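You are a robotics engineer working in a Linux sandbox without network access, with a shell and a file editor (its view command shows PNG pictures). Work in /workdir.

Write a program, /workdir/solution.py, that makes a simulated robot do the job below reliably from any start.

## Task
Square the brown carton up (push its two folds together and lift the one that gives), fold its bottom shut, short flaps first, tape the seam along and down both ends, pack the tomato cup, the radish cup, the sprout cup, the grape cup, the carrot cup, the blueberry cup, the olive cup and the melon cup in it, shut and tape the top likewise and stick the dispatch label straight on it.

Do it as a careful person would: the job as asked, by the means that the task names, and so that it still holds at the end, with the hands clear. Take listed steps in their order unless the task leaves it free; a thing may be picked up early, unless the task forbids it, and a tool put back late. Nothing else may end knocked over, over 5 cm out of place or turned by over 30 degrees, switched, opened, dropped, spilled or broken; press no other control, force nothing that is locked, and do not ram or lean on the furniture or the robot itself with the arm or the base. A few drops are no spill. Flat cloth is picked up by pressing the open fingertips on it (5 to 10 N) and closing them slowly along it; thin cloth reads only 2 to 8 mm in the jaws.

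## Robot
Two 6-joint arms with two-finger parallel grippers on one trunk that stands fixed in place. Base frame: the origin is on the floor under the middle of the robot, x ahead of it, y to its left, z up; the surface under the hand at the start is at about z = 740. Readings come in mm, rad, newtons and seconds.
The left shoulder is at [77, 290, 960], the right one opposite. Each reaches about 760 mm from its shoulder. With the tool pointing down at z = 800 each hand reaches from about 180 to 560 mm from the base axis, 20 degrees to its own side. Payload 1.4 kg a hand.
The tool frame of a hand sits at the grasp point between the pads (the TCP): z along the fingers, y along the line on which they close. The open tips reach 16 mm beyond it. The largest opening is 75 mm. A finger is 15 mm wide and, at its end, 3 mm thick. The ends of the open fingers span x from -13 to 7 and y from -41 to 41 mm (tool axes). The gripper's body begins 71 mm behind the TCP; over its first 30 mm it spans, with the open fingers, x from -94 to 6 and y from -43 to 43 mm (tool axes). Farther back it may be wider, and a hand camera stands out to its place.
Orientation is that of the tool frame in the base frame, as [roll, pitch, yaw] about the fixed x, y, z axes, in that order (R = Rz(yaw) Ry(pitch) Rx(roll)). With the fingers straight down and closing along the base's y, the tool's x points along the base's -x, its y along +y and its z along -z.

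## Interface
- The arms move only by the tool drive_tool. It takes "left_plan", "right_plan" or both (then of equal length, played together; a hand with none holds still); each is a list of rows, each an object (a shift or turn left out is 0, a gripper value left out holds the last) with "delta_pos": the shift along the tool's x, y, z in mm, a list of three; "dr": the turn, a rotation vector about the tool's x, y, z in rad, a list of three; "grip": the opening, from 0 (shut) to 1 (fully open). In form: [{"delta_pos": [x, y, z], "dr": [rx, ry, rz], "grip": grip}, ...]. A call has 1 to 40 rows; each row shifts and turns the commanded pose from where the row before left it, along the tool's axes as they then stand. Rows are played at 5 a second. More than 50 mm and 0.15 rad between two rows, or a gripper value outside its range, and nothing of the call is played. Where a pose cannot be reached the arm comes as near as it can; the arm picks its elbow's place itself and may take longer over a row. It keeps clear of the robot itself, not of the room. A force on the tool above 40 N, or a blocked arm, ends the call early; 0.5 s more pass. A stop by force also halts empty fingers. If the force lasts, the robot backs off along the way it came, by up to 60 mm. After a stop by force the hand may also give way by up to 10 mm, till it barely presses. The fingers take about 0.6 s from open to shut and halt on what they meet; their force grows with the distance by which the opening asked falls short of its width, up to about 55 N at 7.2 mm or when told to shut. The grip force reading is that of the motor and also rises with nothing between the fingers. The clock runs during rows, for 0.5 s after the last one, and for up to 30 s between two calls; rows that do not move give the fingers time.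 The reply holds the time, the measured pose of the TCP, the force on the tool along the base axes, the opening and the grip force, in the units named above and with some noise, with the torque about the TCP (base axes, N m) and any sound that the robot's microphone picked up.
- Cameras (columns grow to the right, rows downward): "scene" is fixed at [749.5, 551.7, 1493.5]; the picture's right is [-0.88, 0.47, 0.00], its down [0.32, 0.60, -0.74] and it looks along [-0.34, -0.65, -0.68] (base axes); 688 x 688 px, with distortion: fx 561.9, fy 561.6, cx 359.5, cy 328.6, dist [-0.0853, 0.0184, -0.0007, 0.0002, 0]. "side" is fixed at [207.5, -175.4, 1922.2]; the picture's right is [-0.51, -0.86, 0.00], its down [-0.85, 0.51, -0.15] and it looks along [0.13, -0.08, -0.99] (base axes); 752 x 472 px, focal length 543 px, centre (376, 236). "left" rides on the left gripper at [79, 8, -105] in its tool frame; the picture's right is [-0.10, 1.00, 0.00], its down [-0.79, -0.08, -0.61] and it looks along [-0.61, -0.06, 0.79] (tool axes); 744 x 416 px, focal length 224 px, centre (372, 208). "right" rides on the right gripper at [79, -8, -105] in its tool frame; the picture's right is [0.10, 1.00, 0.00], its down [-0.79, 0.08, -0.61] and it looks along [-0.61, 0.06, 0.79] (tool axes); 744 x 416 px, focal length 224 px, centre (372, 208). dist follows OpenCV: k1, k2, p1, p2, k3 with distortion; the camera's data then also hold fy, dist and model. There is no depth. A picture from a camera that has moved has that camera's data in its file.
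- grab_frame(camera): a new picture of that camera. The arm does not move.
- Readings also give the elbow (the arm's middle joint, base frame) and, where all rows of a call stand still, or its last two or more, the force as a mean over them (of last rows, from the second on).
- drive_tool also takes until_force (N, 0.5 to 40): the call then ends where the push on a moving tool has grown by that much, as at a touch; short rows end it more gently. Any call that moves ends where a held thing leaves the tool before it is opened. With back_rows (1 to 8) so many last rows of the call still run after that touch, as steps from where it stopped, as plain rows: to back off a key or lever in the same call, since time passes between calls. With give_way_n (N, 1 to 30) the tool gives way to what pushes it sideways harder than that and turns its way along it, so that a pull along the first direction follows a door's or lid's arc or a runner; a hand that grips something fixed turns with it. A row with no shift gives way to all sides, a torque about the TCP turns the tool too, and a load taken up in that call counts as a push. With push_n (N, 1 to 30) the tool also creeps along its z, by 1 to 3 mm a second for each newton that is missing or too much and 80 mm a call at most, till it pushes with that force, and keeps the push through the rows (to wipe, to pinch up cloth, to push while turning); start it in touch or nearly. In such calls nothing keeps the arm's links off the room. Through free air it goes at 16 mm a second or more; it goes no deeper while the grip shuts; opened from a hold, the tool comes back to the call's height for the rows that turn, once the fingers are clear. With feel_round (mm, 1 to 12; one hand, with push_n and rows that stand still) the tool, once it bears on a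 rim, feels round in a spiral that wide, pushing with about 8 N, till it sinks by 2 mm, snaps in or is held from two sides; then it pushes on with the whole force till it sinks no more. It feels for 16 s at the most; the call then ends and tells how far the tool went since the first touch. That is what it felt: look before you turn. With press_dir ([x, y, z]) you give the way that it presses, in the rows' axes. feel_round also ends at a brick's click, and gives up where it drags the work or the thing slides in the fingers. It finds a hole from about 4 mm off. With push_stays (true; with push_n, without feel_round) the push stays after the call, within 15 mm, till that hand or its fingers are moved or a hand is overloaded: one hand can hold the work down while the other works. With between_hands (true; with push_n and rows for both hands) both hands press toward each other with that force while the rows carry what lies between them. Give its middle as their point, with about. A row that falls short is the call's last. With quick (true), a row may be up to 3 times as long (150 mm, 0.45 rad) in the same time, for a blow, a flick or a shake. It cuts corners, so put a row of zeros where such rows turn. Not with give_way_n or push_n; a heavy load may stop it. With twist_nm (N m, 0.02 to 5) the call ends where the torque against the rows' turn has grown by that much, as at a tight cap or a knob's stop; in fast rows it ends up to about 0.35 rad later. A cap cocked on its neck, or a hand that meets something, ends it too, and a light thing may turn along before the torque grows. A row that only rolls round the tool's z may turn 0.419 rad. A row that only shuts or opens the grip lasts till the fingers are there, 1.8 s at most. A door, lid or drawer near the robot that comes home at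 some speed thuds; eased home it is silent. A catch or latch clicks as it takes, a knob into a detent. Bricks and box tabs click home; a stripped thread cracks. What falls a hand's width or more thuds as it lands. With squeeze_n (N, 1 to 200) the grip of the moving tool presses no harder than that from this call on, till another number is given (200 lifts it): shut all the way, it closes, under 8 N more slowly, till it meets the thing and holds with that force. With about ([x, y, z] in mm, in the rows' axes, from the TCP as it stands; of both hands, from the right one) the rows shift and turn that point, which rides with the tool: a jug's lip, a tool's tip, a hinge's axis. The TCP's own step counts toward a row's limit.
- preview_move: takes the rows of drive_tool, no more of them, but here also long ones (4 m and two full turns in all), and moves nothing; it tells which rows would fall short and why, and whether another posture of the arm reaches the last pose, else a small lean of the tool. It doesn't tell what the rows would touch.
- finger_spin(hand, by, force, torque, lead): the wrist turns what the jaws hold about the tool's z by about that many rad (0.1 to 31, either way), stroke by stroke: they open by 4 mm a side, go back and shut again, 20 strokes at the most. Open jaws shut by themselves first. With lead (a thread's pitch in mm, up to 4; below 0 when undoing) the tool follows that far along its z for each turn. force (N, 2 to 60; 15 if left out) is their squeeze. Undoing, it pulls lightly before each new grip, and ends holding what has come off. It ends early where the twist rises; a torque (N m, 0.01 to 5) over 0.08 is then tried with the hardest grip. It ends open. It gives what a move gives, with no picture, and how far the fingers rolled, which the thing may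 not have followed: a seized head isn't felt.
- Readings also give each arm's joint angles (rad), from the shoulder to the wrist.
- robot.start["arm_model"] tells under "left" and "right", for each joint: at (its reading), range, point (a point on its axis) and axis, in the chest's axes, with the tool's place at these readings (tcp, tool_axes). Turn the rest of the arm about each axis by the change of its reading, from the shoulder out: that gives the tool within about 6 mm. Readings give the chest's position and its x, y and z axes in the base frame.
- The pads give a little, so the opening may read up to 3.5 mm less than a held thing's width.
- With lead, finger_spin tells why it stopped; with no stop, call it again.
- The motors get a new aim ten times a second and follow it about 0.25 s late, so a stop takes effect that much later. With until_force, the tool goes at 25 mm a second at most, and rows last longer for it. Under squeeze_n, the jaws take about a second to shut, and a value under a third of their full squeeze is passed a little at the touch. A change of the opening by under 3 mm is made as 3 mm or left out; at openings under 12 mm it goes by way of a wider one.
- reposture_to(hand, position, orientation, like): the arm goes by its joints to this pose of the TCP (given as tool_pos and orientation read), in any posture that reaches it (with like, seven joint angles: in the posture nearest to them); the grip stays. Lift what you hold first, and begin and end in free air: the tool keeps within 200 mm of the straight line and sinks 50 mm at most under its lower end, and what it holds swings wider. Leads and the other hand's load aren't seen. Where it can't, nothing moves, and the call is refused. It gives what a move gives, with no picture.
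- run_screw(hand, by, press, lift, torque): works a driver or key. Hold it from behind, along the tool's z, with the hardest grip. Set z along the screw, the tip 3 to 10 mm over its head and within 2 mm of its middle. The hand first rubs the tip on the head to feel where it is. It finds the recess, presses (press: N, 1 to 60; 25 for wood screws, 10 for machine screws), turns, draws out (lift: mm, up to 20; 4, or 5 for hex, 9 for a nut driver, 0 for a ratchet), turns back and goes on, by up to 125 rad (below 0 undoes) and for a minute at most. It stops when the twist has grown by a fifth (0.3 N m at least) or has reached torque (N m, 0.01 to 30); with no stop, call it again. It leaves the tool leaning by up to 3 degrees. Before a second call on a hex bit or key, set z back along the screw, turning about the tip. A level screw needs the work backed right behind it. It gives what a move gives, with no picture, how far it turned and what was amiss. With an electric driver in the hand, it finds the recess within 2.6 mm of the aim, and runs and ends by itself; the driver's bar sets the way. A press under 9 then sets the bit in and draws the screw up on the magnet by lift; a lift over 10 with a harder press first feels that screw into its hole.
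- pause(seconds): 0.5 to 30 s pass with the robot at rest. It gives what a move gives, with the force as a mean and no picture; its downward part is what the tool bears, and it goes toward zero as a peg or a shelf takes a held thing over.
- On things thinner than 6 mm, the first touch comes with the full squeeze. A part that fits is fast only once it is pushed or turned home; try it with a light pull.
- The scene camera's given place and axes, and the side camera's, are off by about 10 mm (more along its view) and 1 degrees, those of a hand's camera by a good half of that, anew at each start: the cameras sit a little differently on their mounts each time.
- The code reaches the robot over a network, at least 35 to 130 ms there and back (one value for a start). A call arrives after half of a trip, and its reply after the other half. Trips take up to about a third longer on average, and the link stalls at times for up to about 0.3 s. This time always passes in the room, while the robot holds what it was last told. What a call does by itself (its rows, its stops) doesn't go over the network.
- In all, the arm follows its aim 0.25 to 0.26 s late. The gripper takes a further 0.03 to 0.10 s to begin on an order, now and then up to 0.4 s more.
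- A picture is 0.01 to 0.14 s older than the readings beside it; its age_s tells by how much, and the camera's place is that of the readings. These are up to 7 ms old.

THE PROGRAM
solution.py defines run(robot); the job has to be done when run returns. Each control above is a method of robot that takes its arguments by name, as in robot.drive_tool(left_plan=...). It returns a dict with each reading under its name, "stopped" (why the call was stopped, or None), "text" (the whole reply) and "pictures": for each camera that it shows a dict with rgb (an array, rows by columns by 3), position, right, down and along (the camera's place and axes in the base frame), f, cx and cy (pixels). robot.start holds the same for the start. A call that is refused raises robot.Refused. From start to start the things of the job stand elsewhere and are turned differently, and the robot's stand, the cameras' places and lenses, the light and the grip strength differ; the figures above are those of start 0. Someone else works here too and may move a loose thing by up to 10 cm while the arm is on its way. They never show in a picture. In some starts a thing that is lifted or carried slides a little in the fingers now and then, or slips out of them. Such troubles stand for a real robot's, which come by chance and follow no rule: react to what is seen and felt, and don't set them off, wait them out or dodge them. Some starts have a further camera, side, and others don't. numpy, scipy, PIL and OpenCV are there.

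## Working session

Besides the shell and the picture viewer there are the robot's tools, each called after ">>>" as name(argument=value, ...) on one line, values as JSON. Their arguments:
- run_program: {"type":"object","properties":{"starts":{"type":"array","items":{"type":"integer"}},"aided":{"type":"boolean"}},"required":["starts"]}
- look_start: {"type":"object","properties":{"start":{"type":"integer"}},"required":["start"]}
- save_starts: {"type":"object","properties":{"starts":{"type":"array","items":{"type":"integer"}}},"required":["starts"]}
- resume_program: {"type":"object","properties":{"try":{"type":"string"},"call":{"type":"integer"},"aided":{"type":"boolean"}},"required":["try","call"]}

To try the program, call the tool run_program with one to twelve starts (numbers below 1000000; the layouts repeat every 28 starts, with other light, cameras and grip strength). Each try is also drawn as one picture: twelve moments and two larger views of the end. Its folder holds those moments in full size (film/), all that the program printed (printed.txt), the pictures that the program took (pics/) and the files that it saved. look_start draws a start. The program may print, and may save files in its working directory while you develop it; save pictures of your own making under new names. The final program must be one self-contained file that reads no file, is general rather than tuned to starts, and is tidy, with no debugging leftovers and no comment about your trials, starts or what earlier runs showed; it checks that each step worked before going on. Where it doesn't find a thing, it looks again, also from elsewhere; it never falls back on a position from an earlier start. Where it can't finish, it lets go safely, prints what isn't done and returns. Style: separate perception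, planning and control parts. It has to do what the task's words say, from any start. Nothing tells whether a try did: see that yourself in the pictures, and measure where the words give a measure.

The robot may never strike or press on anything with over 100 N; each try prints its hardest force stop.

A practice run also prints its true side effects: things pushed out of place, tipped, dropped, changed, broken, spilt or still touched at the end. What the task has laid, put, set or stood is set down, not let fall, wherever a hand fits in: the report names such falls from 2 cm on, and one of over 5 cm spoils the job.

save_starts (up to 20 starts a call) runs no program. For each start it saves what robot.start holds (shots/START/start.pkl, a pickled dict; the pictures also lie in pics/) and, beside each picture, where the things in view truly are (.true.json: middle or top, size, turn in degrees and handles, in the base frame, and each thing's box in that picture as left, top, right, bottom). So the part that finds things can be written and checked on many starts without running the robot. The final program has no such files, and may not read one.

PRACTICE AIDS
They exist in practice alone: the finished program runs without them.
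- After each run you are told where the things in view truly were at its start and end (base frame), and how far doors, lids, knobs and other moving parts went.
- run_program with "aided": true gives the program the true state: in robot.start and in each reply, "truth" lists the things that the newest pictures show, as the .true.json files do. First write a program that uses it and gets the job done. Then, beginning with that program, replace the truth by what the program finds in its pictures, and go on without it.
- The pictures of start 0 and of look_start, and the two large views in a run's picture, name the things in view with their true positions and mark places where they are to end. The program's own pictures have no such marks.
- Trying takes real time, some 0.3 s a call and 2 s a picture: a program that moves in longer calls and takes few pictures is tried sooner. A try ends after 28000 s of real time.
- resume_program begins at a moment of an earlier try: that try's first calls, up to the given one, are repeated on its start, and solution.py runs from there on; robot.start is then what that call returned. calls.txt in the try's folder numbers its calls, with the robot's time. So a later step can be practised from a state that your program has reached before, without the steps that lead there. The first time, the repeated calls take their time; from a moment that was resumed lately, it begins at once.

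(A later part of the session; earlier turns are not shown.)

>>> run_program(starts=[288,289,290,291,292,293,294,295,296,297], aided=true)

```text
start 288: the program ran to its end; ended at 1718 s after 867 calls; force stops 0; side effects: none; picture: runs/115_start288/film.png
truly, at the start (base frame, mm): brown carton middle [409.0, 49.0, 742.0], turned -76.0 degrees; tomato cup middle [371.0, 306.0, 770.0], turned -105.0 degrees; brown carton inside top [368.0, 39.0, 828.0], turned -76.0 degrees; radish cup middle [346.0, -505.0, 770.0], turned 162.0 degrees; sprout cup middle [265.0, 454.0, 770.0], turned 172.0 degrees; grape cup middle [276.0, 249.0, 770.0], turned 7.0 degrees; carrot cup middle [493.0, 305.0, 770.0], turned 127.0 degrees; blueberry cup middle [439.0, 463.0, 770.0], turned 61.0 degrees; olive cup middle [611.0, -8.0, 770.0], turned -152.0 degrees; melon cup middle [704.0, 359.0, 770.0], turned -4.0 degrees; dispatch label middle [513.0, -480.0, 815.0], turned -88.0 degrees; red tape gun middle [404.0, -341.0, 769.0], turned 10.0 degrees; brown carton left bottom flap middle [314.0, 66.0, 749.0], turned to 0.0 degrees (shut 90.0, open 0.0); brown carton left wall middle [399.0, 88.0, 749.0], turned to 2.0 degrees (shut 90.0, open 0.0); brown carton left top flap middle [483.0, 110.0, 749.0], turned to 0.0 degrees (shut 90.0, open 0.0); brown carton front bottom flap middle [320.0, 27.0, 742.0], turned to 0.0 degrees (shut 90.0, open 0.0)
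truly, at the end (base frame, mm): brown carton middle [535.0, -67.0, 790.0], turned -81.0 degrees; dispatch label middle [513.0, -480.0, 815.0], turned -88.0 degrees; brown carton right top flap middle [464.0, -163.0, 834.0], turned to 89.8 degrees (shut 90.0, open 0.0); brown carton left top flap middle [436.0, 2.0, 834.0], turned to 89.8 degrees (shut 90.0, open 0.0); brown carton back top flap middle [406.0, -87.0, 838.0], turned to 90.0 degrees (shut 90.0, open 0.0); brown carton left wall middle [429.0, 45.0, 790.0], turned to 90.5 degrees (shut 90.0, open 0.0); brown carton right wall middle [470.0, -206.0, 790.0], turned to 90.5 degrees (shut 90.0, open 0.0); brown carton front top flap middle [493.0, -74.0, 838.0], turned to 90.1 degrees (shut 90.0, open 0.0); brown carton back wall middle [364.0, -94.0, 790.0], turned to 89.5 degrees (shut 90.0, open 0.0); red tape gun middle [270.0, -417.0, 769.0], turned 41.0 degrees; label feeder middle [539.0, -479.0, 777.0], turned -88.0 degrees; leaflet middle [774.0, -20.0, 873.0], turned -90.0 degrees
truly, parts that move: brown carton left bottom flap turns from 90 (shut) to 0 (open) degrees: 0 at the start, 0 to 158 on the way, 89.7 at the end; brown carton left wall turns from 90 (shut) to 0 (open) degrees: 2 at the start, 2 to 119.8 on the way, 90.5 at the end; brown carton left top flap turns from 90 (shut) to 0 (open) degrees: 0 at the start, -1.6 to 106.5 on the way, 89.8 at the end; brown carton front bottom flap turns from 90 (shut) to 0 (open) degrees: 0 at the start, -6.1 to 90.6 on the way, 90 at the end; brown carton back bottom flap turns from 90 (shut) to 0 (open) degrees: 0 at the start, -7.7 to 90.4 on the way, 90 at the end; brown carton back wall turns from 90 (shut) to 0 (open) degrees: 178 at the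 start, 45 to 178 on the way, 89.5 at the end; brown carton front top flap turns from 90 (shut) to 0 (open) degrees: 0 at the start, 0 to 90.3 on the way, 90.1 at the end; brown carton right bottom flap turns from 90 (shut) to 0 (open) degrees: -0 at the start, -0 to 149.2 on the way, 89.7 at the end
[survey 59] [ready_gun 93] [square_up 174] [stand_up 188] [seal_bottom 350] [turn_over 377] 619 1241.8 lift_cup:2393    stopped in row 5 (left hand): the held thing left the tool; 
Trouble: the melon has slipped out of the left hand
[pack 683] FAILED in seal_top call 867 the carton does not move over the table

start 289: the program ran to its end; ended at 479 s after 251 calls; force stops 2, the hardest at 47 N; side effects: none; picture: runs/115_start289/film.png
truly, at the start (base frame, mm): tomato cup middle [483.0, 370.0, 770.0], turned 51.0 degrees; brown carton inside top [419.0, 79.0, 828.0], turned -113.0 degrees; radish cup middle [331.0, -514.0, 770.0], turned -168.0 degrees; sprout cup middle [376.0, 298.0, 770.0], turned -93.0 degrees; grape cup middle [384.0, 392.0, 770.0], turned 114.0 degrees; carrot cup middle [576.0, 261.0, 770.0], turned 0.0 degrees; blueberry cup middle [666.0, 237.0, 770.0], turned -51.0 degrees; olive cup middle [629.0, 66.0, 770.0], turned -99.0 degrees; melon cup middle [755.0, 394.0, 770.0], turned -133.0 degrees; dispatch label middle [603.0, -493.0, 815.0], turned -119.0 degrees; brown carton back bottom flap middle [308.0, -58.0, 752.0], turned to 0.0 degrees (shut 90.0, open 0.0); brown carton right bottom flap middle [296.0, -97.0, 745.0], turned to -0.0 degrees (shut 90.0, open 0.0); brown carton back wall middle [392.0, -94.0, 752.0], turned to 178.0 degrees (shut 90.0, open 0.0); brown carton front bottom flap middle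 [374.0, 98.0, 742.0], turned to 0.0 degrees (shut 90.0, open 0.0); brown carton back top flap middle [476.0, -129.0, 752.0], turned to 0.0 degrees (shut 90.0, open 0.0); brown carton right top flap middle [457.0, -165.0, 745.0], turned to -0.0 degrees (shut 90.0, open 0.0)
truly, at the end (base frame, mm): brown carton middle [252.0, -4.0, 874.0], turned -137.0 degrees; tomato cup middle [483.0, 370.0, 770.0], turned 51.0 degrees; brown carton inside top [312.0, -67.0, 916.0], turned -137.0 degrees; radish cup middle [331.0, -514.0, 770.0], turned -168.0 degrees; sprout cup middle [376.0, 298.0, 770.0], turned -93.0 degrees; grape cup middle [384.0, 392.0, 770.0], turned 114.0 degrees; carrot cup middle [576.0, 261.0, 770.0], turned 0.0 degrees; blueberry cup middle [666.0, 237.0, 770.0], turned -51.0 degrees; olive cup middle [473.0, 277.0, 770.0], turned -51.0 degrees; melon cup middle [755.0, 394.0, 770.0], turned -133.0 degrees; dispatch label middle [603.0, -493.0, 815.0], turned -119.0 degrees; brown carton right bottom flap middle [211.0, -163.0, 957.0], turned to 25.5 degrees (shut 90.0, open 0.0); brown carton back bottom flap middle [327.0, -171.0, 964.0], turned to -13.7 degrees (shut 90.0, open 0.0); brown carton front bottom flap middle [248.0, 0.0, 965.0], turned to -7.5 degrees (shut 90.0, open 0.0); brown carton right wall middle [194.0, -170.0, 874.0], turned to 69.1 degrees (shut 90.0, open 0.0); brown carton back wall middle [320.0, -164.0, 874.0], turned to 110.9 degrees (shut 90.0, open 0.0)
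truly, parts that move: brown carton back bottom flap turns from 90 (shut) to 0 (open) degrees: 0 at the start, -28.6 to 15.4 on the way, -13.7 at the end; brown carton right bottom flap turns from 90 (shut) to 0 (open) degrees: -0 at the start, -0 to 71.1 on the way, 25.5 at the end; brown carton back wall turns from 90 (shut) to 0 (open) degrees: 178 at the start, 45 to 178 on the way, 110.9 at the end; brown carton front bottom flap turns from 90 (shut) to 0 (open) degrees: 0 at the start, -19.7 to 0.2 on the way, -7.5 at the end; brown carton back top flap turns from 90 (shut) to 0 (open) degrees: 0 at the start, 0 to 0 on the way, 0 at the end; brown carton right top flap turns from 90 (shut) to 0 (open) degrees: -0 at the start, -0 to -0 on the way, -0 at the end; brown carton left bottom flap turns from 90 (shut) to 0 (open) degrees: 0 at the start, -14.2 to 13.8 on the way, -1 at the end; brown carton left wall turns from 90 (shut) to 0 (open) degrees: 2 at the start, 2 to 122.7 on the way, 49 at the end
[survey 58] [ready_gun 90] [square_up 170] [stand_up 185] 205 398.6 press_through:268 stopped in row 7 (right hand): the force on the tool passed 
Trouble: stopped in row 7 (right hand): the force on the tool passed its limit at 44 N (the readings are from after the stop)
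206 401.0 withdraw:2096     stopped in row 4 (left hand): the held thing left the tool; 
208 406.3 withdraw:2096     stopped in row 5 (left hand): the held thing left the tool; 
225 438.3 press_through:268 stopped in row 3 (left hand): the held thing left the tool; 
232 448.7 press_through:268 stopped in row 3 (left hand): the force on the tool passed i
Trouble: stopped in row 3 (left hand): the force on the tool passed its limit at 47 N (the readings are from after the stop)
234 453.3 withdraw:2096     stopped in row 4 (left hand): the held thing left the tool; 
FAILED in seal_bottom call 251 the carton is not as it should be

start 290: the program ran to its end; ended at 651 s after 309 calls; force stops 0; side effects: none; picture: runs/115_start290/film.png
truly, at the start (base frame, mm): tomato cup middle [374.0, 297.0, 770.0], turned 28.0 degrees; brown carton inside top [443.0, 65.0, 828.0], turned -90.0 degrees; radish cup middle [534.0, -580.0, 770.0], turned 1.0 degrees; sprout cup middle [373.0, 399.0, 770.0], turned 3.0 degrees; grape cup middle [672.0, 159.0, 770.0], turned 95.0 degrees; carrot cup middle [452.0, 387.0, 770.0], turned 155.0 degrees; blueberry cup middle [649.0, 358.0, 770.0], turned -7.0 degrees; olive cup middle [700.0, 28.0, 770.0], turned -163.0 degrees; melon cup middle [806.0, 327.0, 770.0], turned -148.0 degrees; dispatch label middle [560.0, -475.0, 815.0], turned -90.0 degrees; brown carton back bottom flap middle [394.0, -105.0, 752.0], turned to 0.0 degrees (shut 90.0, open 0.0); brown carton left bottom flap middle [398.0, 105.0, 749.0], turned to 0.0 degrees (shut 90.0, open 0.0); brown carton right bottom flap middle [398.0, -145.0, 745.0], turned to -0.0 degrees (shut 90.0, open 0.0); brown carton front bottom flap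 middle [394.0, 65.0, 742.0], turned to 0.0 degrees (shut 90.0, open 0.0); brown carton left wall middle [485.0, 105.0, 749.0], turned to 2.0 degrees (shut 90.0, open 0.0); brown carton back wall middle [485.0, -105.0, 752.0], turned to 178.0 degrees (shut 90.0, open 0.0)
truly, at the end (base frame, mm): brown carton middle [523.0, -82.0, 874.0], turned 89.0 degrees; tomato cup middle [374.0, 297.0, 770.0], turned 28.0 degrees; brown carton inside top [437.0, -80.0, 916.0], turned 89.0 degrees; radish cup middle [534.0, -580.0, 770.0], turned 1.0 degrees; sprout cup middle [373.0, 399.0, 770.0], turned 3.0 degrees; grape cup middle [672.0, 159.0, 770.0], turned 95.0 degrees; carrot cup middle [452.0, 387.0, 770.0], turned 155.0 degrees; blueberry cup middle [649.0, 358.0, 770.0], turned -7.0 degrees; olive cup middle [700.0, 28.0, 770.0], turned -163.0 degrees; melon cup middle [806.0, 327.0, 770.0], turned -148.0 degrees; dispatch label middle [560.0, -475.0, 815.0], turned -90.0 degrees; brown carton right bottom flap middle [439.0, 1.0, 916.0], turned to 93.4 degrees (shut 90.0, open 0.0); brown carton back bottom flap middle [393.0, -84.0, 922.0], turned to 90.1 degrees (shut 90.0, open 0.0); brown carton left bottom flap middle [434.0, -166.0, 917.0], turned to 91.4 degrees (shut 90.0, open 0.0); brown carton right wall middle [439.0, 44.0, 874.0], turned to 91.6 degrees (shut 90.0, open 0.0); brown carton back wall middle [350.0, -83.0, 874.0], turned to 88.4 degrees (shut 90.0, open 0.0)
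truly, parts that move: brown carton back bottom flap turns from 90 (shut) to 0 (open) degrees: 0 at the start, -10.5 to 90.4 on the way, 90.1 at the end; brown carton left bottom flap turns from 90 (shut) to 0 (open) degrees: 0 at the start, 0 to 151.5 on the way, 91.4 at the end; brown carton right bottom flap turns from 90 (shut) to 0 (open) degrees: -0 at the start, -0 to 154.9 on the way, 93.4 at the end; brown carton front bottom flap turns from 90 (shut) to 0 (open) degrees: 0 at the start, -1.8 to 90.5 on the way, 90.3 at the end; brown carton left wall turns from 90 (shut) to 0 (open) degrees: 2 at the start, 2 to 120.9 on the way, 91.6 at the end; brown carton back wall turns from 90 (shut) to 0 (open) degrees: 178 at the start, 45 to 178 on the way, 88.4 at the end; brown carton right wall turns from 90 (shut) to 0 (open) degrees: 2 at the start, 2 to 135 on the way, 91.6 at the end; brown carton left top flap turns from 90 (shut) to 0 (open) degrees: 0 at the start, 0 to 2.4 on the way, 1 at the end
[survey 54] [ready_gun 72] [square_up 154] [stand_up 169] FAILED in seal_bottom call 309 the carton does not move over the table

start 291: the program ran to its end; ended at 698 s after 332 calls; force stops 0; side effects: none; picture: runs/115_start291/film.png
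truly, at the start (base frame, mm): brown carton middle [435.0, 65.0, 742.0], turned -90.0 degrees; tomato cup middle [408.0, 251.0, 770.0], turned 72.0 degrees; brown carton inside top [393.0, 65.0, 828.0], turned -90.0 degrees; radish cup middle [323.0, -532.0, 770.0], turned 174.0 degrees; sprout cup middle [404.0, 373.0, 770.0], turned 97.0 degrees; grape cup middle [504.0, 273.0, 770.0], turned 157.0 degrees; carrot cup middle [660.0, 352.0, 770.0], turned 110.0 degrees; blueberry cup middle [569.0, 384.0, 770.0], turned 164.0 degrees; olive cup middle [620.0, 210.0, 770.0], turned -94.0 degrees; melon cup middle [778.0, 278.0, 770.0], turned -146.0 degrees; dispatch label middle [510.0, -475.0, 815.0], turned -90.0 degrees; brown carton back bottom flap middle [344.0, -105.0, 752.0], turned to 0.0 degrees (shut 90.0, open 0.0); brown carton right bottom flap middle [348.0, -145.0, 745.0], turned to -0.0 degrees (shut 90.0, open 0.0); brown carton left bottom flap middle [348.0, 105.0, 749.0], turned to 0.0 degrees (shut 90.0, open 0.0); brown carton back wall middle [435.0, -105.0, 752.0], turned to 178.0 degrees (shut 90.0, open 0.0); brown carton left wall middle [435.0, 105.0, 749.0], turned to 2.0 degrees (shut 90.0, open 0.0)
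truly, at the end (base frame, mm): brown carton middle [519.0, -81.0, 874.0], turned 88.0 degrees; tomato cup middle [399.0, 275.0, 770.0], turned 75.0 degrees; brown carton inside top [433.0, -77.0, 916.0], turned 88.0 degrees; radish cup middle [400.0, -550.0, 770.0], turned 134.0 degrees; sprout cup middle [404.0, 373.0, 770.0], turned 97.0 degrees; grape cup middle [499.0, 302.0, 770.0], turned 169.0 degrees; carrot cup middle [660.0, 352.0, 770.0], turned 110.0 degrees; blueberry cup middle [569.0, 384.0, 770.0], turned 164.0 degrees; olive cup middle [620.0, 210.0, 770.0], turned -94.0 degrees; melon cup middle [778.0, 278.0, 770.0], turned -146.0 degrees; dispatch label middle [510.0, -475.0, 815.0], turned -90.0 degrees; brown carton right bottom flap middle [437.0, 3.0, 916.0], turned to 92.9 degrees (shut 90.0, open 0.0); brown carton back bottom flap middle [389.0, -82.0, 922.0], turned to 90.2 degrees (shut 90.0, open 0.0); brown carton right wall middle [437.0, 46.0, 874.0], turned to 92.1 degrees (shut 90.0, open 0.0); brown carton left bottom flap middle [427.0, -164.0, 914.0], turned to 95.7 degrees (shut 90.0, open 0.0); brown carton back wall middle [346.0, -80.0, 874.0], turned to 87.9 degrees (shut 90.0, open 0.0)
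truly, parts that move: brown carton back bottom flap turns from 90 (shut) to 0 (open) degrees: 0 at the start, -9.4 to 90.5 on the way, 90.2 at the end; brown carton right bottom flap turns from 90 (shut) to 0 (open) degrees: -0 at the start, -0 to 154 on the way, 92.9 at the end; brown carton left bottom flap turns from 90 (shut) to 0 (open) degrees: 0 at the start, 0 to 158.3 on the way, 95.7 at the end; brown carton back wall turns from 90 (shut) to 0 (open) degrees: 178 at the start, 45 to 178 on the way, 87.9 at the end; brown carton left wall turns from 90 (shut) to 0 (open) degrees: 2 at the start, 2 to 116.9 on the way, 92.1 at the end; brown carton front bottom flap turns from 90 (shut) to 0 (open) degrees: 0 at the start, -2.5 to 90.6 on the way, 90.3 at the end; brown carton left top flap turns from 90 (shut) to 0 (open) degrees: 0 at the start, 0 to 3 on the way, 0.9 at the end; brown carton front top flap turns from 90 (shut) to 0 (open) degrees: 0 at the start, 0 to 0.2 on the way, 0.2 at the end
[survey 58] [ready_gun 120] [square_up 178] [stand_up 193] FAILED in seal_bottom call 332 the carton does not move over the table

start 292: the program ran to its end; ended at 1857 s after 900 calls; force stops 0; side effects: none; picture: runs/115_start292/film.png
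truly, at the start (base frame, mm): brown carton middle [380.0, -8.0, 742.0], turned -83.0 degrees; tomato cup middle [366.0, 196.0, 770.0], turned 55.0 degrees; brown carton inside top [339.0, -13.0, 828.0], turned -83.0 degrees; radish cup middle [343.0, -566.0, 770.0], turned -57.0 degrees; sprout cup middle [381.0, 369.0, 770.0], turned -176.0 degrees; grape cup middle [516.0, 225.0, 770.0], turned 151.0 degrees; carrot cup middle [597.0, 56.0, 770.0], turned -44.0 degrees; blueberry cup middle [586.0, 311.0, 770.0], turned 161.0 degrees; olive cup middle [476.0, 363.0, 770.0], turned -5.0 degrees; melon cup middle [676.0, 225.0, 770.0], turned 137.0 degrees; dispatch label middle [551.0, -537.0, 815.0], turned -84.0 degrees; brown carton front bottom flap middle [290.0, -19.0, 742.0], turned to 0.0 degrees (shut 90.0, open 0.0); brown carton left bottom flap middle [289.0, 21.0, 749.0], turned to 0.0 degrees (shut 90.0, open 0.0); brown carton back bottom flap middle [312.0, -188.0, 752.0], turned to 0.0 degrees (shut 90.0, open 0.0); brown carton left wall middle [375.0, 32.0, 749.0], turned to 2.0 degrees (shut 90.0, open 0.0); brown carton back wall middle [402.0, -176.0, 752.0], turned to 178.0 degrees (shut 90.0, open 0.0)
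truly, at the end (base frame, mm): brown carton middle [533.0, -63.0, 790.0], turned -77.0 degrees; dispatch label middle [551.0, -537.0, 815.0], turned -84.0 degrees; brown carton left top flap middle [428.0, 0.0, 834.0], turned to 89.8 degrees (shut 90.0, open 0.0); brown carton left wall middle [419.0, 42.0, 790.0], turned to 90.9 degrees (shut 90.0, open 0.0); brown carton right top flap middle [469.0, -163.0, 834.0], turned to 89.8 degrees (shut 90.0, open 0.0); brown carton back top flap middle [406.0, -90.0, 838.0], turned to 90.0 degrees (shut 90.0, open 0.0); brown carton front top flap middle [491.0, -73.0, 838.0], turned to 90.0 degrees (shut 90.0, open 0.0); brown carton right wall middle [478.0, -205.0, 790.0], turned to 90.9 degrees (shut 90.0, open 0.0); red tape gun middle [306.0, -450.0, 769.0], turned 33.0 degrees; brown carton back wall middle [364.0, -100.0, 790.0], turned to 89.1 degrees (shut 90.0, open 0.0); label feeder middle [577.0, -534.0, 777.0], turned -84.0 degrees
truly, parts that move: brown carton front bottom flap turns from 90 (shut) to 0 (open) degrees: 0 at the start, -5.9 to 90.5 on the way, 90 at the end; brown carton left bottom flap turns from 90 (shut) to 0 (open) degrees: 0 at the start, 0 to 158.7 on the way, 89.7 at the end; brown carton back bottom flap turns from 90 (shut) to 0 (open) degrees: 0 at the start, -6.7 to 90.4 on the way, 90 at the end; brown carton left wall turns from 90 (shut) to 0 (open) degrees: 2 at the start, 2 to 118.1 on the way, 90.9 at the end; brown carton back wall turns from 90 (shut) to 0 (open) degrees: 178 at the start, 45 to 178 on the way, 89.1 at the end; brown carton left top flap turns from 90 (shut) to 0 (open) degrees: 0 at the start, -1.8 to 106.5 on the way, 89.8 at the end; brown carton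 front top flap turns from 90 (shut) to 0 (open) degrees: 0 at the start, 0 to 90.3 on the way, 90 at the end; brown carton right bottom flap turns from 90 (shut) to 0 (open) degrees: -0 at the start, -0 to 154.3 on the way, 89.7 at the end
[survey 58]  70 184.5 lift_cup:2393     stopped in row 5 (left hand): the held thing left the tool; 
Trouble: the tomato has slipped out of the left hand
[ready_gun 140] [square_up 221] [stand_up 236] [seal_bottom 397] [turn_over 424] [pack 685] Trouble: the long flaps are not shut
FAILED in seal_top call 900 the carton does not move over the table

start 293: the program ran to its end; ended at 1830 s after 905 calls; force stops 0; side effects: none; picture: runs/115_start293/film.png
truly, at the start (base frame, mm): brown carton middle [335.0, 65.0, 742.0], turned -90.0 degrees; tomato cup middle [226.0, 351.0, 770.0], turned -24.0 degrees; brown carton inside top [293.0, 65.0, 828.0], turned -90.0 degrees; radish cup middle [275.0, -515.0, 770.0], turned 91.0 degrees; sprout cup middle [516.0, 184.0, 770.0], turned -35.0 degrees; grape cup middle [370.0, 261.0, 770.0], turned -164.0 degrees; carrot cup middle [389.0, 447.0, 770.0], turned -98.0 degrees; blueberry cup middle [536.0, 405.0, 770.0], turned -47.0 degrees; olive cup middle [553.0, 101.0, 770.0], turned 94.0 degrees; melon cup middle [624.0, 394.0, 770.0], turned -179.0 degrees; dispatch label middle [410.0, -475.0, 815.0], turned -90.0 degrees; brown carton back bottom flap middle [244.0, -105.0, 752.0], turned to 0.0 degrees (shut 90.0, open 0.0); brown carton back wall middle [335.0, -105.0, 752.0], turned to 178.0 degrees (shut 90.0, open 0.0); brown carton right bottom flap middle [248.0, -145.0, 745.0], turned to -0.0 degrees (shut 90.0, open 0.0); brown carton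 front bottom flap middle [244.0, 65.0, 742.0], turned to 0.0 degrees (shut 90.0, open 0.0); brown carton right wall middle [335.0, -145.0, 745.0], turned to 2.0 degrees (shut 90.0, open 0.0)
truly, at the end (base frame, mm): brown carton middle [356.0, -94.0, 790.0], turned 93.0 degrees; dispatch label middle [410.0, -475.0, 815.0], turned -90.0 degrees; brown carton right top flap middle [439.0, -7.0, 834.0], turned to 90.0 degrees (shut 90.0, open 0.0); brown carton right wall middle [437.0, 36.0, 790.0], turned to 90.3 degrees (shut 90.0, open 0.0); brown carton front top flap middle [400.0, -92.0, 838.0], turned to 90.2 degrees (shut 90.0, open 0.0); brown carton back top flap middle [487.0, -89.0, 838.0], turned to 90.2 degrees (shut 90.0, open 0.0); brown carton left top flap middle [448.0, -174.0, 834.0], turned to 90.0 degrees (shut 90.0, open 0.0); brown carton left wall middle [450.0, -217.0, 790.0], turned to 90.3 degrees (shut 90.0, open 0.0); brown carton back wall middle [530.0, -87.0, 790.0], turned to 89.7 degrees (shut 90.0, open 0.0); label feeder middle [436.0, -475.0, 777.0], turned -90.0 degrees; red tape gun middle [258.0, -468.0, 769.0], turned -100.0 degrees; leaflet middle [724.0, -20.0, 873.0], turned -90.0 degrees
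truly, parts that move: brown carton back bottom flap turns from 90 (shut) to 0 (open) degrees: 0 at the start, -9.1 to 90.4 on the way, 90 at the end; brown carton back wall turns from 90 (shut) to 0 (open) degrees: 178 at the start, 45 to 178 on the way, 89.7 at the end; brown carton right bottom flap turns from 90 (shut) to 0 (open) degrees: -0 at the start, -0 to 152 on the way, 89.7 at the end; brown carton front bottom flap turns from 90 (shut) to 0 (open) degrees: 0 at the start, -3.1 to 90.4 on the way, 90 at the end; brown carton right wall turns from 90 (shut) to 0 (open) degrees: 2 at the start, 2 to 135 on the way, 90.3 at the end; brown carton left wall turns from 90 (shut) to 0 (open) degrees: 2 at the start, 2 to 117.7 on the way, 90.3 at the end; brown carton left bottom flap turns from 90 (shut) to 0 (open) degrees: 0 at the start, 0 to 156.8 on the way, 89.7 at the end; brown carton left top flap turns from 90 (shut) to 0 (open) degrees: 0 at the start, -1.4 to 107.3 on the way, 90 at the end
[survey 58] [ready_gun 138] [square_up 221] [stand_up 235] [seal_bottom 396] [turn_over 423] [pack 644] Trouble: something is in the right arm's way
Trouble: something is in the right arm's way
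Trouble: something is in the right arm's way
FAILED in seal_top call 905 the carton does not move over the table

start 294: the program ran to its end; ended at 1741 s after 848 calls; force stops 0; side effects: none; picture: runs/115_start294/film.png
truly, at the start (base frame, mm): brown carton middle [422.0, -26.0, 742.0], turned -87.0 degrees; tomato cup middle [322.0, 164.0, 770.0], turned -125.0 degrees; brown carton inside top [380.0, -28.0, 828.0], turned -87.0 degrees; radish cup middle [346.0, -678.0, 770.0], turned 64.0 degrees; sprout cup middle [429.0, 283.0, 770.0], turned -127.0 degrees; grape cup middle [609.0, 172.0, 770.0], turned 0.0 degrees; carrot cup middle [658.0, 95.0, 770.0], turned 22.0 degrees; blueberry cup middle [474.0, 153.0, 770.0], turned -14.0 degrees; olive cup middle [524.0, 340.0, 770.0], turned -137.0 degrees; melon cup middle [634.0, -96.0, 770.0], turned 47.0 degrees; dispatch label middle [493.0, -660.0, 815.0], turned -93.0 degrees; brown carton back bottom flap middle [339.0, -200.0, 752.0], turned to 0.0 degrees (shut 90.0, open 0.0); brown carton right bottom flap middle [345.0, -240.0, 745.0], turned to -0.0 degrees (shut 90.0, open 0.0); brown carton back wall middle [430.0, -196.0, 752.0], turned to 178.0 degrees (shut 90.0, open 0.0); brown carton front bottom flap middle [331.0, -30.0, 742.0], turned to 0.0 degrees (shut 90.0, open 0.0); brown carton left bottom flap middle [333.0, 10.0, 749.0], turned to 0.0 degrees (shut 90.0, open 0.0)
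truly, at the end (base frame, mm): brown carton middle [529.0, -66.0, 790.0], turned -78.0 degrees; dispatch label middle [493.0, -660.0, 815.0], turned -93.0 degrees; brown carton left top flap middle [426.0, -1.0, 834.0], turned to 89.8 degrees (shut 90.0, open 0.0); brown carton left wall middle [418.0, 41.0, 790.0], turned to 90.7 degrees (shut 90.0, open 0.0); brown carton back top flap middle [401.0, -91.0, 838.0], turned to 90.0 degrees (shut 90.0, open 0.0); brown carton front top flap middle [487.0, -75.0, 838.0], turned to 90.1 degrees (shut 90.0, open 0.0); brown carton right top flap middle [462.0, -164.0, 834.0], turned to 89.8 degrees (shut 90.0, open 0.0); brown carton right wall middle [471.0, -207.0, 790.0], turned to 90.7 degrees (shut 90.0, open 0.0); brown carton back wall middle [359.0, -100.0, 790.0], turned to 89.3 degrees (shut 90.0, open 0.0); red tape gun middle [435.0, -486.0, 769.0], turned 36.0 degrees
truly, parts that move: brown carton back bottom flap turns from 90 (shut) to 0 (open) degrees: 0 at the start, -7.4 to 90.4 on the way, 90 at the end; brown carton right bottom flap turns from 90 (shut) to 0 (open) degrees: -0 at the start, -0 to 154.9 on the way, 89.7 at the end; brown carton back wall turns from 90 (shut) to 0 (open) degrees: 178 at the start, 45 to 178 on the way, 89.3 at the end; brown carton front bottom flap turns from 90 (shut) to 0 (open) degrees: 0 at the start, -2.6 to 90.6 on the way, 90 at the end; brown carton left bottom flap turns from 90 (shut) to 0 (open) degrees: 0 at the start, 0 to 156.8 on the way, 89.7 at the end; brown carton right wall turns from 90 (shut) to 0 (open) degrees: 2 at the start, 2 to 135 on the way, 90.7 at the end; brown carton left wall turns from 90 (shut) to 0 (open) degrees: 2 at the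 start, 2 to 116.1 on the way, 90.7 at the end; brown carton left top flap turns from 90 (shut) to 0 (open) degrees: 0 at the start, -1.2 to 107.3 on the way, 89.8 at the end
[survey 58] [ready_gun 130] [square_up 187] [stand_up 202] [seal_bottom 364] [turn_over 391] [pack 665] FAILED in seal_top call 848 the carton does not move over the table

start 295: the program ran to its end; ended at 1650 s after 802 calls; force stops 0; side effects: none; picture: runs/115_start295/film.png
truly, at the start (base frame, mm): brown carton middle [335.0, 65.0, 742.0], turned -90.0 degrees; tomato cup middle [210.0, 257.0, 770.0], turned -166.0 degrees; brown carton inside top [293.0, 65.0, 828.0], turned -90.0 degrees; radish cup middle [232.0, -537.0, 770.0], turned 105.0 degrees; sprout cup middle [507.0, 318.0, 770.0], turned 67.0 degrees; grape cup middle [289.0, 430.0, 770.0], turned -174.0 degrees; carrot cup middle [409.0, 332.0, 770.0], turned -100.0 degrees; blueberry cup middle [403.0, 414.0, 770.0], turned -122.0 degrees; olive cup middle [525.0, 83.0, 770.0], turned -17.0 degrees; melon cup middle [622.0, 256.0, 770.0], turned 123.0 degrees; dispatch label middle [410.0, -475.0, 815.0], turned -90.0 degrees; brown carton back bottom flap middle [244.0, -105.0, 752.0], turned to 0.0 degrees (shut 90.0, open 0.0); brown carton back wall middle [335.0, -105.0, 752.0], turned to 178.0 degrees (shut 90.0, open 0.0); brown carton front bottom flap middle [244.0, 65.0, 742.0], turned to 0.0 degrees (shut 90.0, open 0.0); brown carton left bottom flap middle [248.0, 105.0, 749.0], turned to 0.0 degrees (shut 90.0, open 0.0); brown carton left wall middle [335.0, 105.0, 749.0], turned to 2.0 degrees (shut 90.0, open 0.0)
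truly, at the end (base frame, mm): brown carton middle [512.0, -68.0, 790.0], turned -79.0 degrees; dispatch label middle [410.0, -475.0, 815.0], turned -90.0 degrees; brown carton left top flap middle [409.0, -1.0, 834.0], turned to 89.9 degrees (shut 90.0, open 0.0); brown carton left wall middle [401.0, 41.0, 790.0], turned to 91.0 degrees (shut 90.0, open 0.0); brown carton right top flap middle [443.0, -165.0, 834.0], turned to 89.9 degrees (shut 90.0, open 0.0); brown carton right wall middle [451.0, -208.0, 790.0], turned to 91.0 degrees (shut 90.0, open 0.0); brown carton back top flap middle [383.0, -90.0, 838.0], turned to 90.0 degrees (shut 90.0, open 0.0); brown carton front top flap middle [469.0, -76.0, 838.0], turned to 90.1 degrees (shut 90.0, open 0.0); brown carton back wall middle [341.0, -99.0, 790.0], turned to 89.0 degrees (shut 90.0, open 0.0); label feeder middle [436.0, -475.0, 777.0], turned -90.0 degrees; red tape gun middle [260.0, -477.0, 769.0], turned -99.0 degrees; leaflet middle [724.0, -20.0, 873.0], turned -90.0 degrees
truly, parts that move: brown carton back bottom flap turns from 90 (shut) to 0 (open) degrees: 0 at the start, -8.5 to 90.3 on the way, 90 at the end; brown carton back wall turns from 90 (shut) to 0 (open) degrees: 178 at the start, 45 to 178 on the way, 89 at the end; brown carton front bottom flap turns from 90 (shut) to 0 (open) degrees: 0 at the start, -4.5 to 90.6 on the way, 90 at the end; brown carton left bottom flap turns from 90 (shut) to 0 (open) degrees: 0 at the start, 0 to 151.8 on the way, 89.7 at the end; brown carton left wall turns from 90 (shut) to 0 (open) degrees: 2 at the start, 2 to 119.7 on the way, 91 at the end; brown carton left top flap turns from 90 (shut) to 0 (open) degrees: 0 at the start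, -1.5 to 106.5 on the way, 89.9 at the end; brown carton front top flap turns from 90 (shut) to 0 (open) degrees: 0 at the start, 0 to 90.3 on the way, 90.1 at the end; brown carton back top flap turns from 90 (shut) to 0 (open) degrees: 0 at the start, -1.5 to 90.3 on the way, 90 at the end
[survey 58] [ready_gun 107] [square_up 187] [stand_up 201] [seal_bottom 362] [turn_over 389] [pack 618] FAILED in seal_top call 802 the carton does not move over the table

start 296: the program ran to its end; ended at 2178 s after 1028 calls; force stops 0; side effects: none; picture: runs/115_start296/film.png
truly, at the start (base frame, mm): brown carton middle [335.0, -35.0, 742.0], turned -90.0 degrees; tomato cup middle [234.0, 191.0, 770.0], turned -75.0 degrees; brown carton inside top [293.0, -35.0, 828.0], turned -90.0 degrees; radish cup middle [234.0, -674.0, 770.0], turned -62.0 degrees; sprout cup middle [435.0, 326.0, 770.0], turned 154.0 degrees; grape cup middle [421.0, 229.0, 770.0], turned -76.0 degrees; carrot cup middle [538.0, 279.0, 770.0], turned 117.0 degrees; blueberry cup middle [226.0, 279.0, 770.0], turned -151.0 degrees; olive cup middle [408.0, 150.0, 770.0], turned -178.0 degrees; melon cup middle [510.0, 84.0, 770.0], turned 76.0 degrees; dispatch label middle [410.0, -575.0, 815.0], turned -90.0 degrees; brown carton front bottom flap middle [244.0, -35.0, 742.0], turned to 0.0 degrees (shut 90.0, open 0.0); brown carton left bottom flap middle [248.0, 5.0, 749.0], turned to 0.0 degrees (shut 90.0, open 0.0); brown carton left wall middle [335.0, 5.0, 749.0], turned to 2.0 degrees (shut 90.0, open 0.0); brown carton back bottom flap middle [244.0, -205.0, 752.0], turned to 0.0 degrees (shut 90.0, open 0.0); brown carton back wall middle [335.0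, -205.0, 752.0], turned to 178.0 degrees (shut 90.0, open 0.0)
truly, at the end (base frame, mm): brown carton middle [518.0, -72.0, 790.0], turned -84.0 degrees; dispatch label middle [481.0, -78.0, 842.0], turned 6.0 degrees; red tape gun middle [359.0, -442.0, 769.0], turned 11.0 degrees; label feeder middle [436.0, -575.0, 777.0], turned -90.0 degrees
truly, parts that move: brown carton front bottom flap turns from 90 (shut) to 0 (open) degrees: 0 at the start, -5.1 to 90.5 on the way, 90.1 at the end; brown carton left bottom flap turns from 90 (shut) to 0 (open) degrees: 0 at the start, 0 to 155.2 on the way, 89.7 at the end; brown carton left wall turns from 90 (shut) to 0 (open) degrees: 2 at the start, 2 to 117 on the way, 90.3 at the end; brown carton back bottom flap turns from 90 (shut) to 0 (open) degrees: 0 at the start, -6.1 to 90.4 on the way, 90 at the end; brown carton back wall turns from 90 (shut) to 0 (open) degrees: 178 at the start, 45 to 178 on the way, 89.7 at the end; brown carton right bottom flap turns from 90 (shut) to 0 (open) degrees: -0 at the start, -0 to 156 on the way, 89.8 at the end; brown carton right wall turns from 90 (shut) to 0 (open) degrees: 2 at the start, 2 to 135 on the way, 90.3 at the end; brown carton left top flap turns from 90 (shut) to 0 (open) degrees: 0 at the start, -0.2 to 107.3 on the way, 89.7 at the end
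[survey 60] [ready_gun 120] [square_up 201] [stand_up 215] [seal_bottom 425] [turn_over 452] [pack 684] Trouble: the long flaps are not shut
819 1696.6 lift_gun:2529    stopped in row 4 (right hand): the held thing left the tool;
Trouble: the tape gun has slipped out of the right hand
[seal_top 983] [gun_back 1000] [label 1028]

start 297: the program ran to its end; ended at 1924 s after 954 calls; force stops 1, the hardest at 53 N; side effects: none; picture: runs/115_start297/film.png
truly, at the start (base frame, mm): brown carton middle [370.0, -5.0, 742.0], turned -84.0 degrees; tomato cup middle [308.0, 455.0, 770.0], turned 44.0 degrees; brown carton inside top [329.0, -9.0, 828.0], turned -84.0 degrees; radish cup middle [304.0, -566.0, 770.0], turned -124.0 degrees; sprout cup middle [557.0, 353.0, 770.0], turned -6.0 degrees; grape cup middle [248.0, 221.0, 770.0], turned -58.0 degrees; carrot cup middle [409.0, 181.0, 770.0], turned -103.0 degrees; blueberry cup middle [561.0, 117.0, 770.0], turned -153.0 degrees; olive cup middle [477.0, 364.0, 770.0], turned -18.0 degrees; melon cup middle [640.0, 226.0, 770.0], turned -135.0 degrees; dispatch label middle [469.0, -556.0, 815.0], turned -65.0 degrees; brown carton front bottom flap middle [280.0, -15.0, 742.0], turned to 0.0 degrees (shut 90.0, open 0.0); brown carton left bottom flap middle [279.0, 26.0, 749.0], turned to 0.0 degrees (shut 90.0, open 0.0); brown carton back bottom flap middle [298.0, -183.0, 752.0], turned to 0.0 degrees (shut 90.0, open 0.0); brown carton left wall middle [366.0, 35.0, 749.0], turned to 2.0 degrees (shut 90.0, open 0.0); brown carton left top flap middle [453.0, 45.0, 749.0], turned to 0.0 degrees (shut 90.0, open 0.0)
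truly, at the end (base frame, mm): brown carton middle [515.0, -76.0, 790.0], turned -84.0 degrees; dispatch label middle [473.0, -76.0, 840.0], turned 6.0 degrees; red tape gun middle [357.0, -388.0, 769.0], turned 10.0 degrees; label feeder middle [493.0, -545.0, 777.0], turned -65.0 degrees
truly, parts that move: brown carton front bottom flap turns from 90 (shut) to 0 (open) degrees: 0 at the start, -5.6 to 90.6 on the way, 90 at the end; brown carton left bottom flap turns from 90 (shut) to 0 (open) degrees: 0 at the start, 0 to 155.1 on the way, 89.7 at the end; brown carton back bottom flap turns from 90 (shut) to 0 (open) degrees: 0 at the start, -9.3 to 90.5 on the way, 90 at the end; brown carton left wall turns from 90 (shut) to 0 (open) degrees: 2 at the start, 2 to 118.1 on the way, 89.9 at the end; brown carton left top flap turns from 90 (shut) to 0 (open) degrees: 0 at the start, -1.1 to 107.3 on the way, 89.8 at the end; brown carton back wall turns from 90 (shut) to 0 (open) degrees: 178 at the start, 45 to 178 on the way, 90.1 at the end; brown carton front top flap turns from 90 (shut) to 0 (open) degrees: 0 at the start, -0.5 to 90.3 on the way, 90.1 at the end; brown carton right bottom flap turns from 90 (shut) to 0 (open) degrees: -0 at the start, -0 to 156.4 on the way, 89.7 at the end
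[survey 58] [ready_gun 119] 167 311.3 squeeze:2567      stopped in row 2 (left hand): the force on the tool passed i
Trouble: stopped in row 2 (left hand): the force on the tool passed its limit at 53 N (the readings are from after the stop)
[square_up 241] [stand_up 255] [seal_bottom 455] [turn_over 482] [pack 701] [seal_top 909] [gun_back 926] [label 954]
```

```bash
cd /workdir && wc -l src/*.py && ls
```

```text
   177 src/10_geometry.py
   132 src/20_kinematics.py
   113 src/30_body.py
   185 src/35_things.py
   217 src/40_views.py
    93 src/42_calibration.py
   140 src/44_outlines.py
   138 src/46_finding.py
   167 src/50_paths.py
   190 src/52_grips.py
   286 src/54_carton_moves.py
    13 src/56_tape_moves.py
    36 src/58_label_moves.py
   261 src/60_arms.py
   203 src/70_eyes.py
   201 src/72_handling.py
   232 src/74_carton_work.py
    58 src/76_taping.py
    42 src/78_labelling.py
   214 src/80_job.py
    16 src/90_run.py
  3114 total
__pycache__
dev
dry.sh
dryall.sh
film.py
mk.sh
mont.py
pics
runs
shots
solution.py
src
start0
tmp
tr.sh
```

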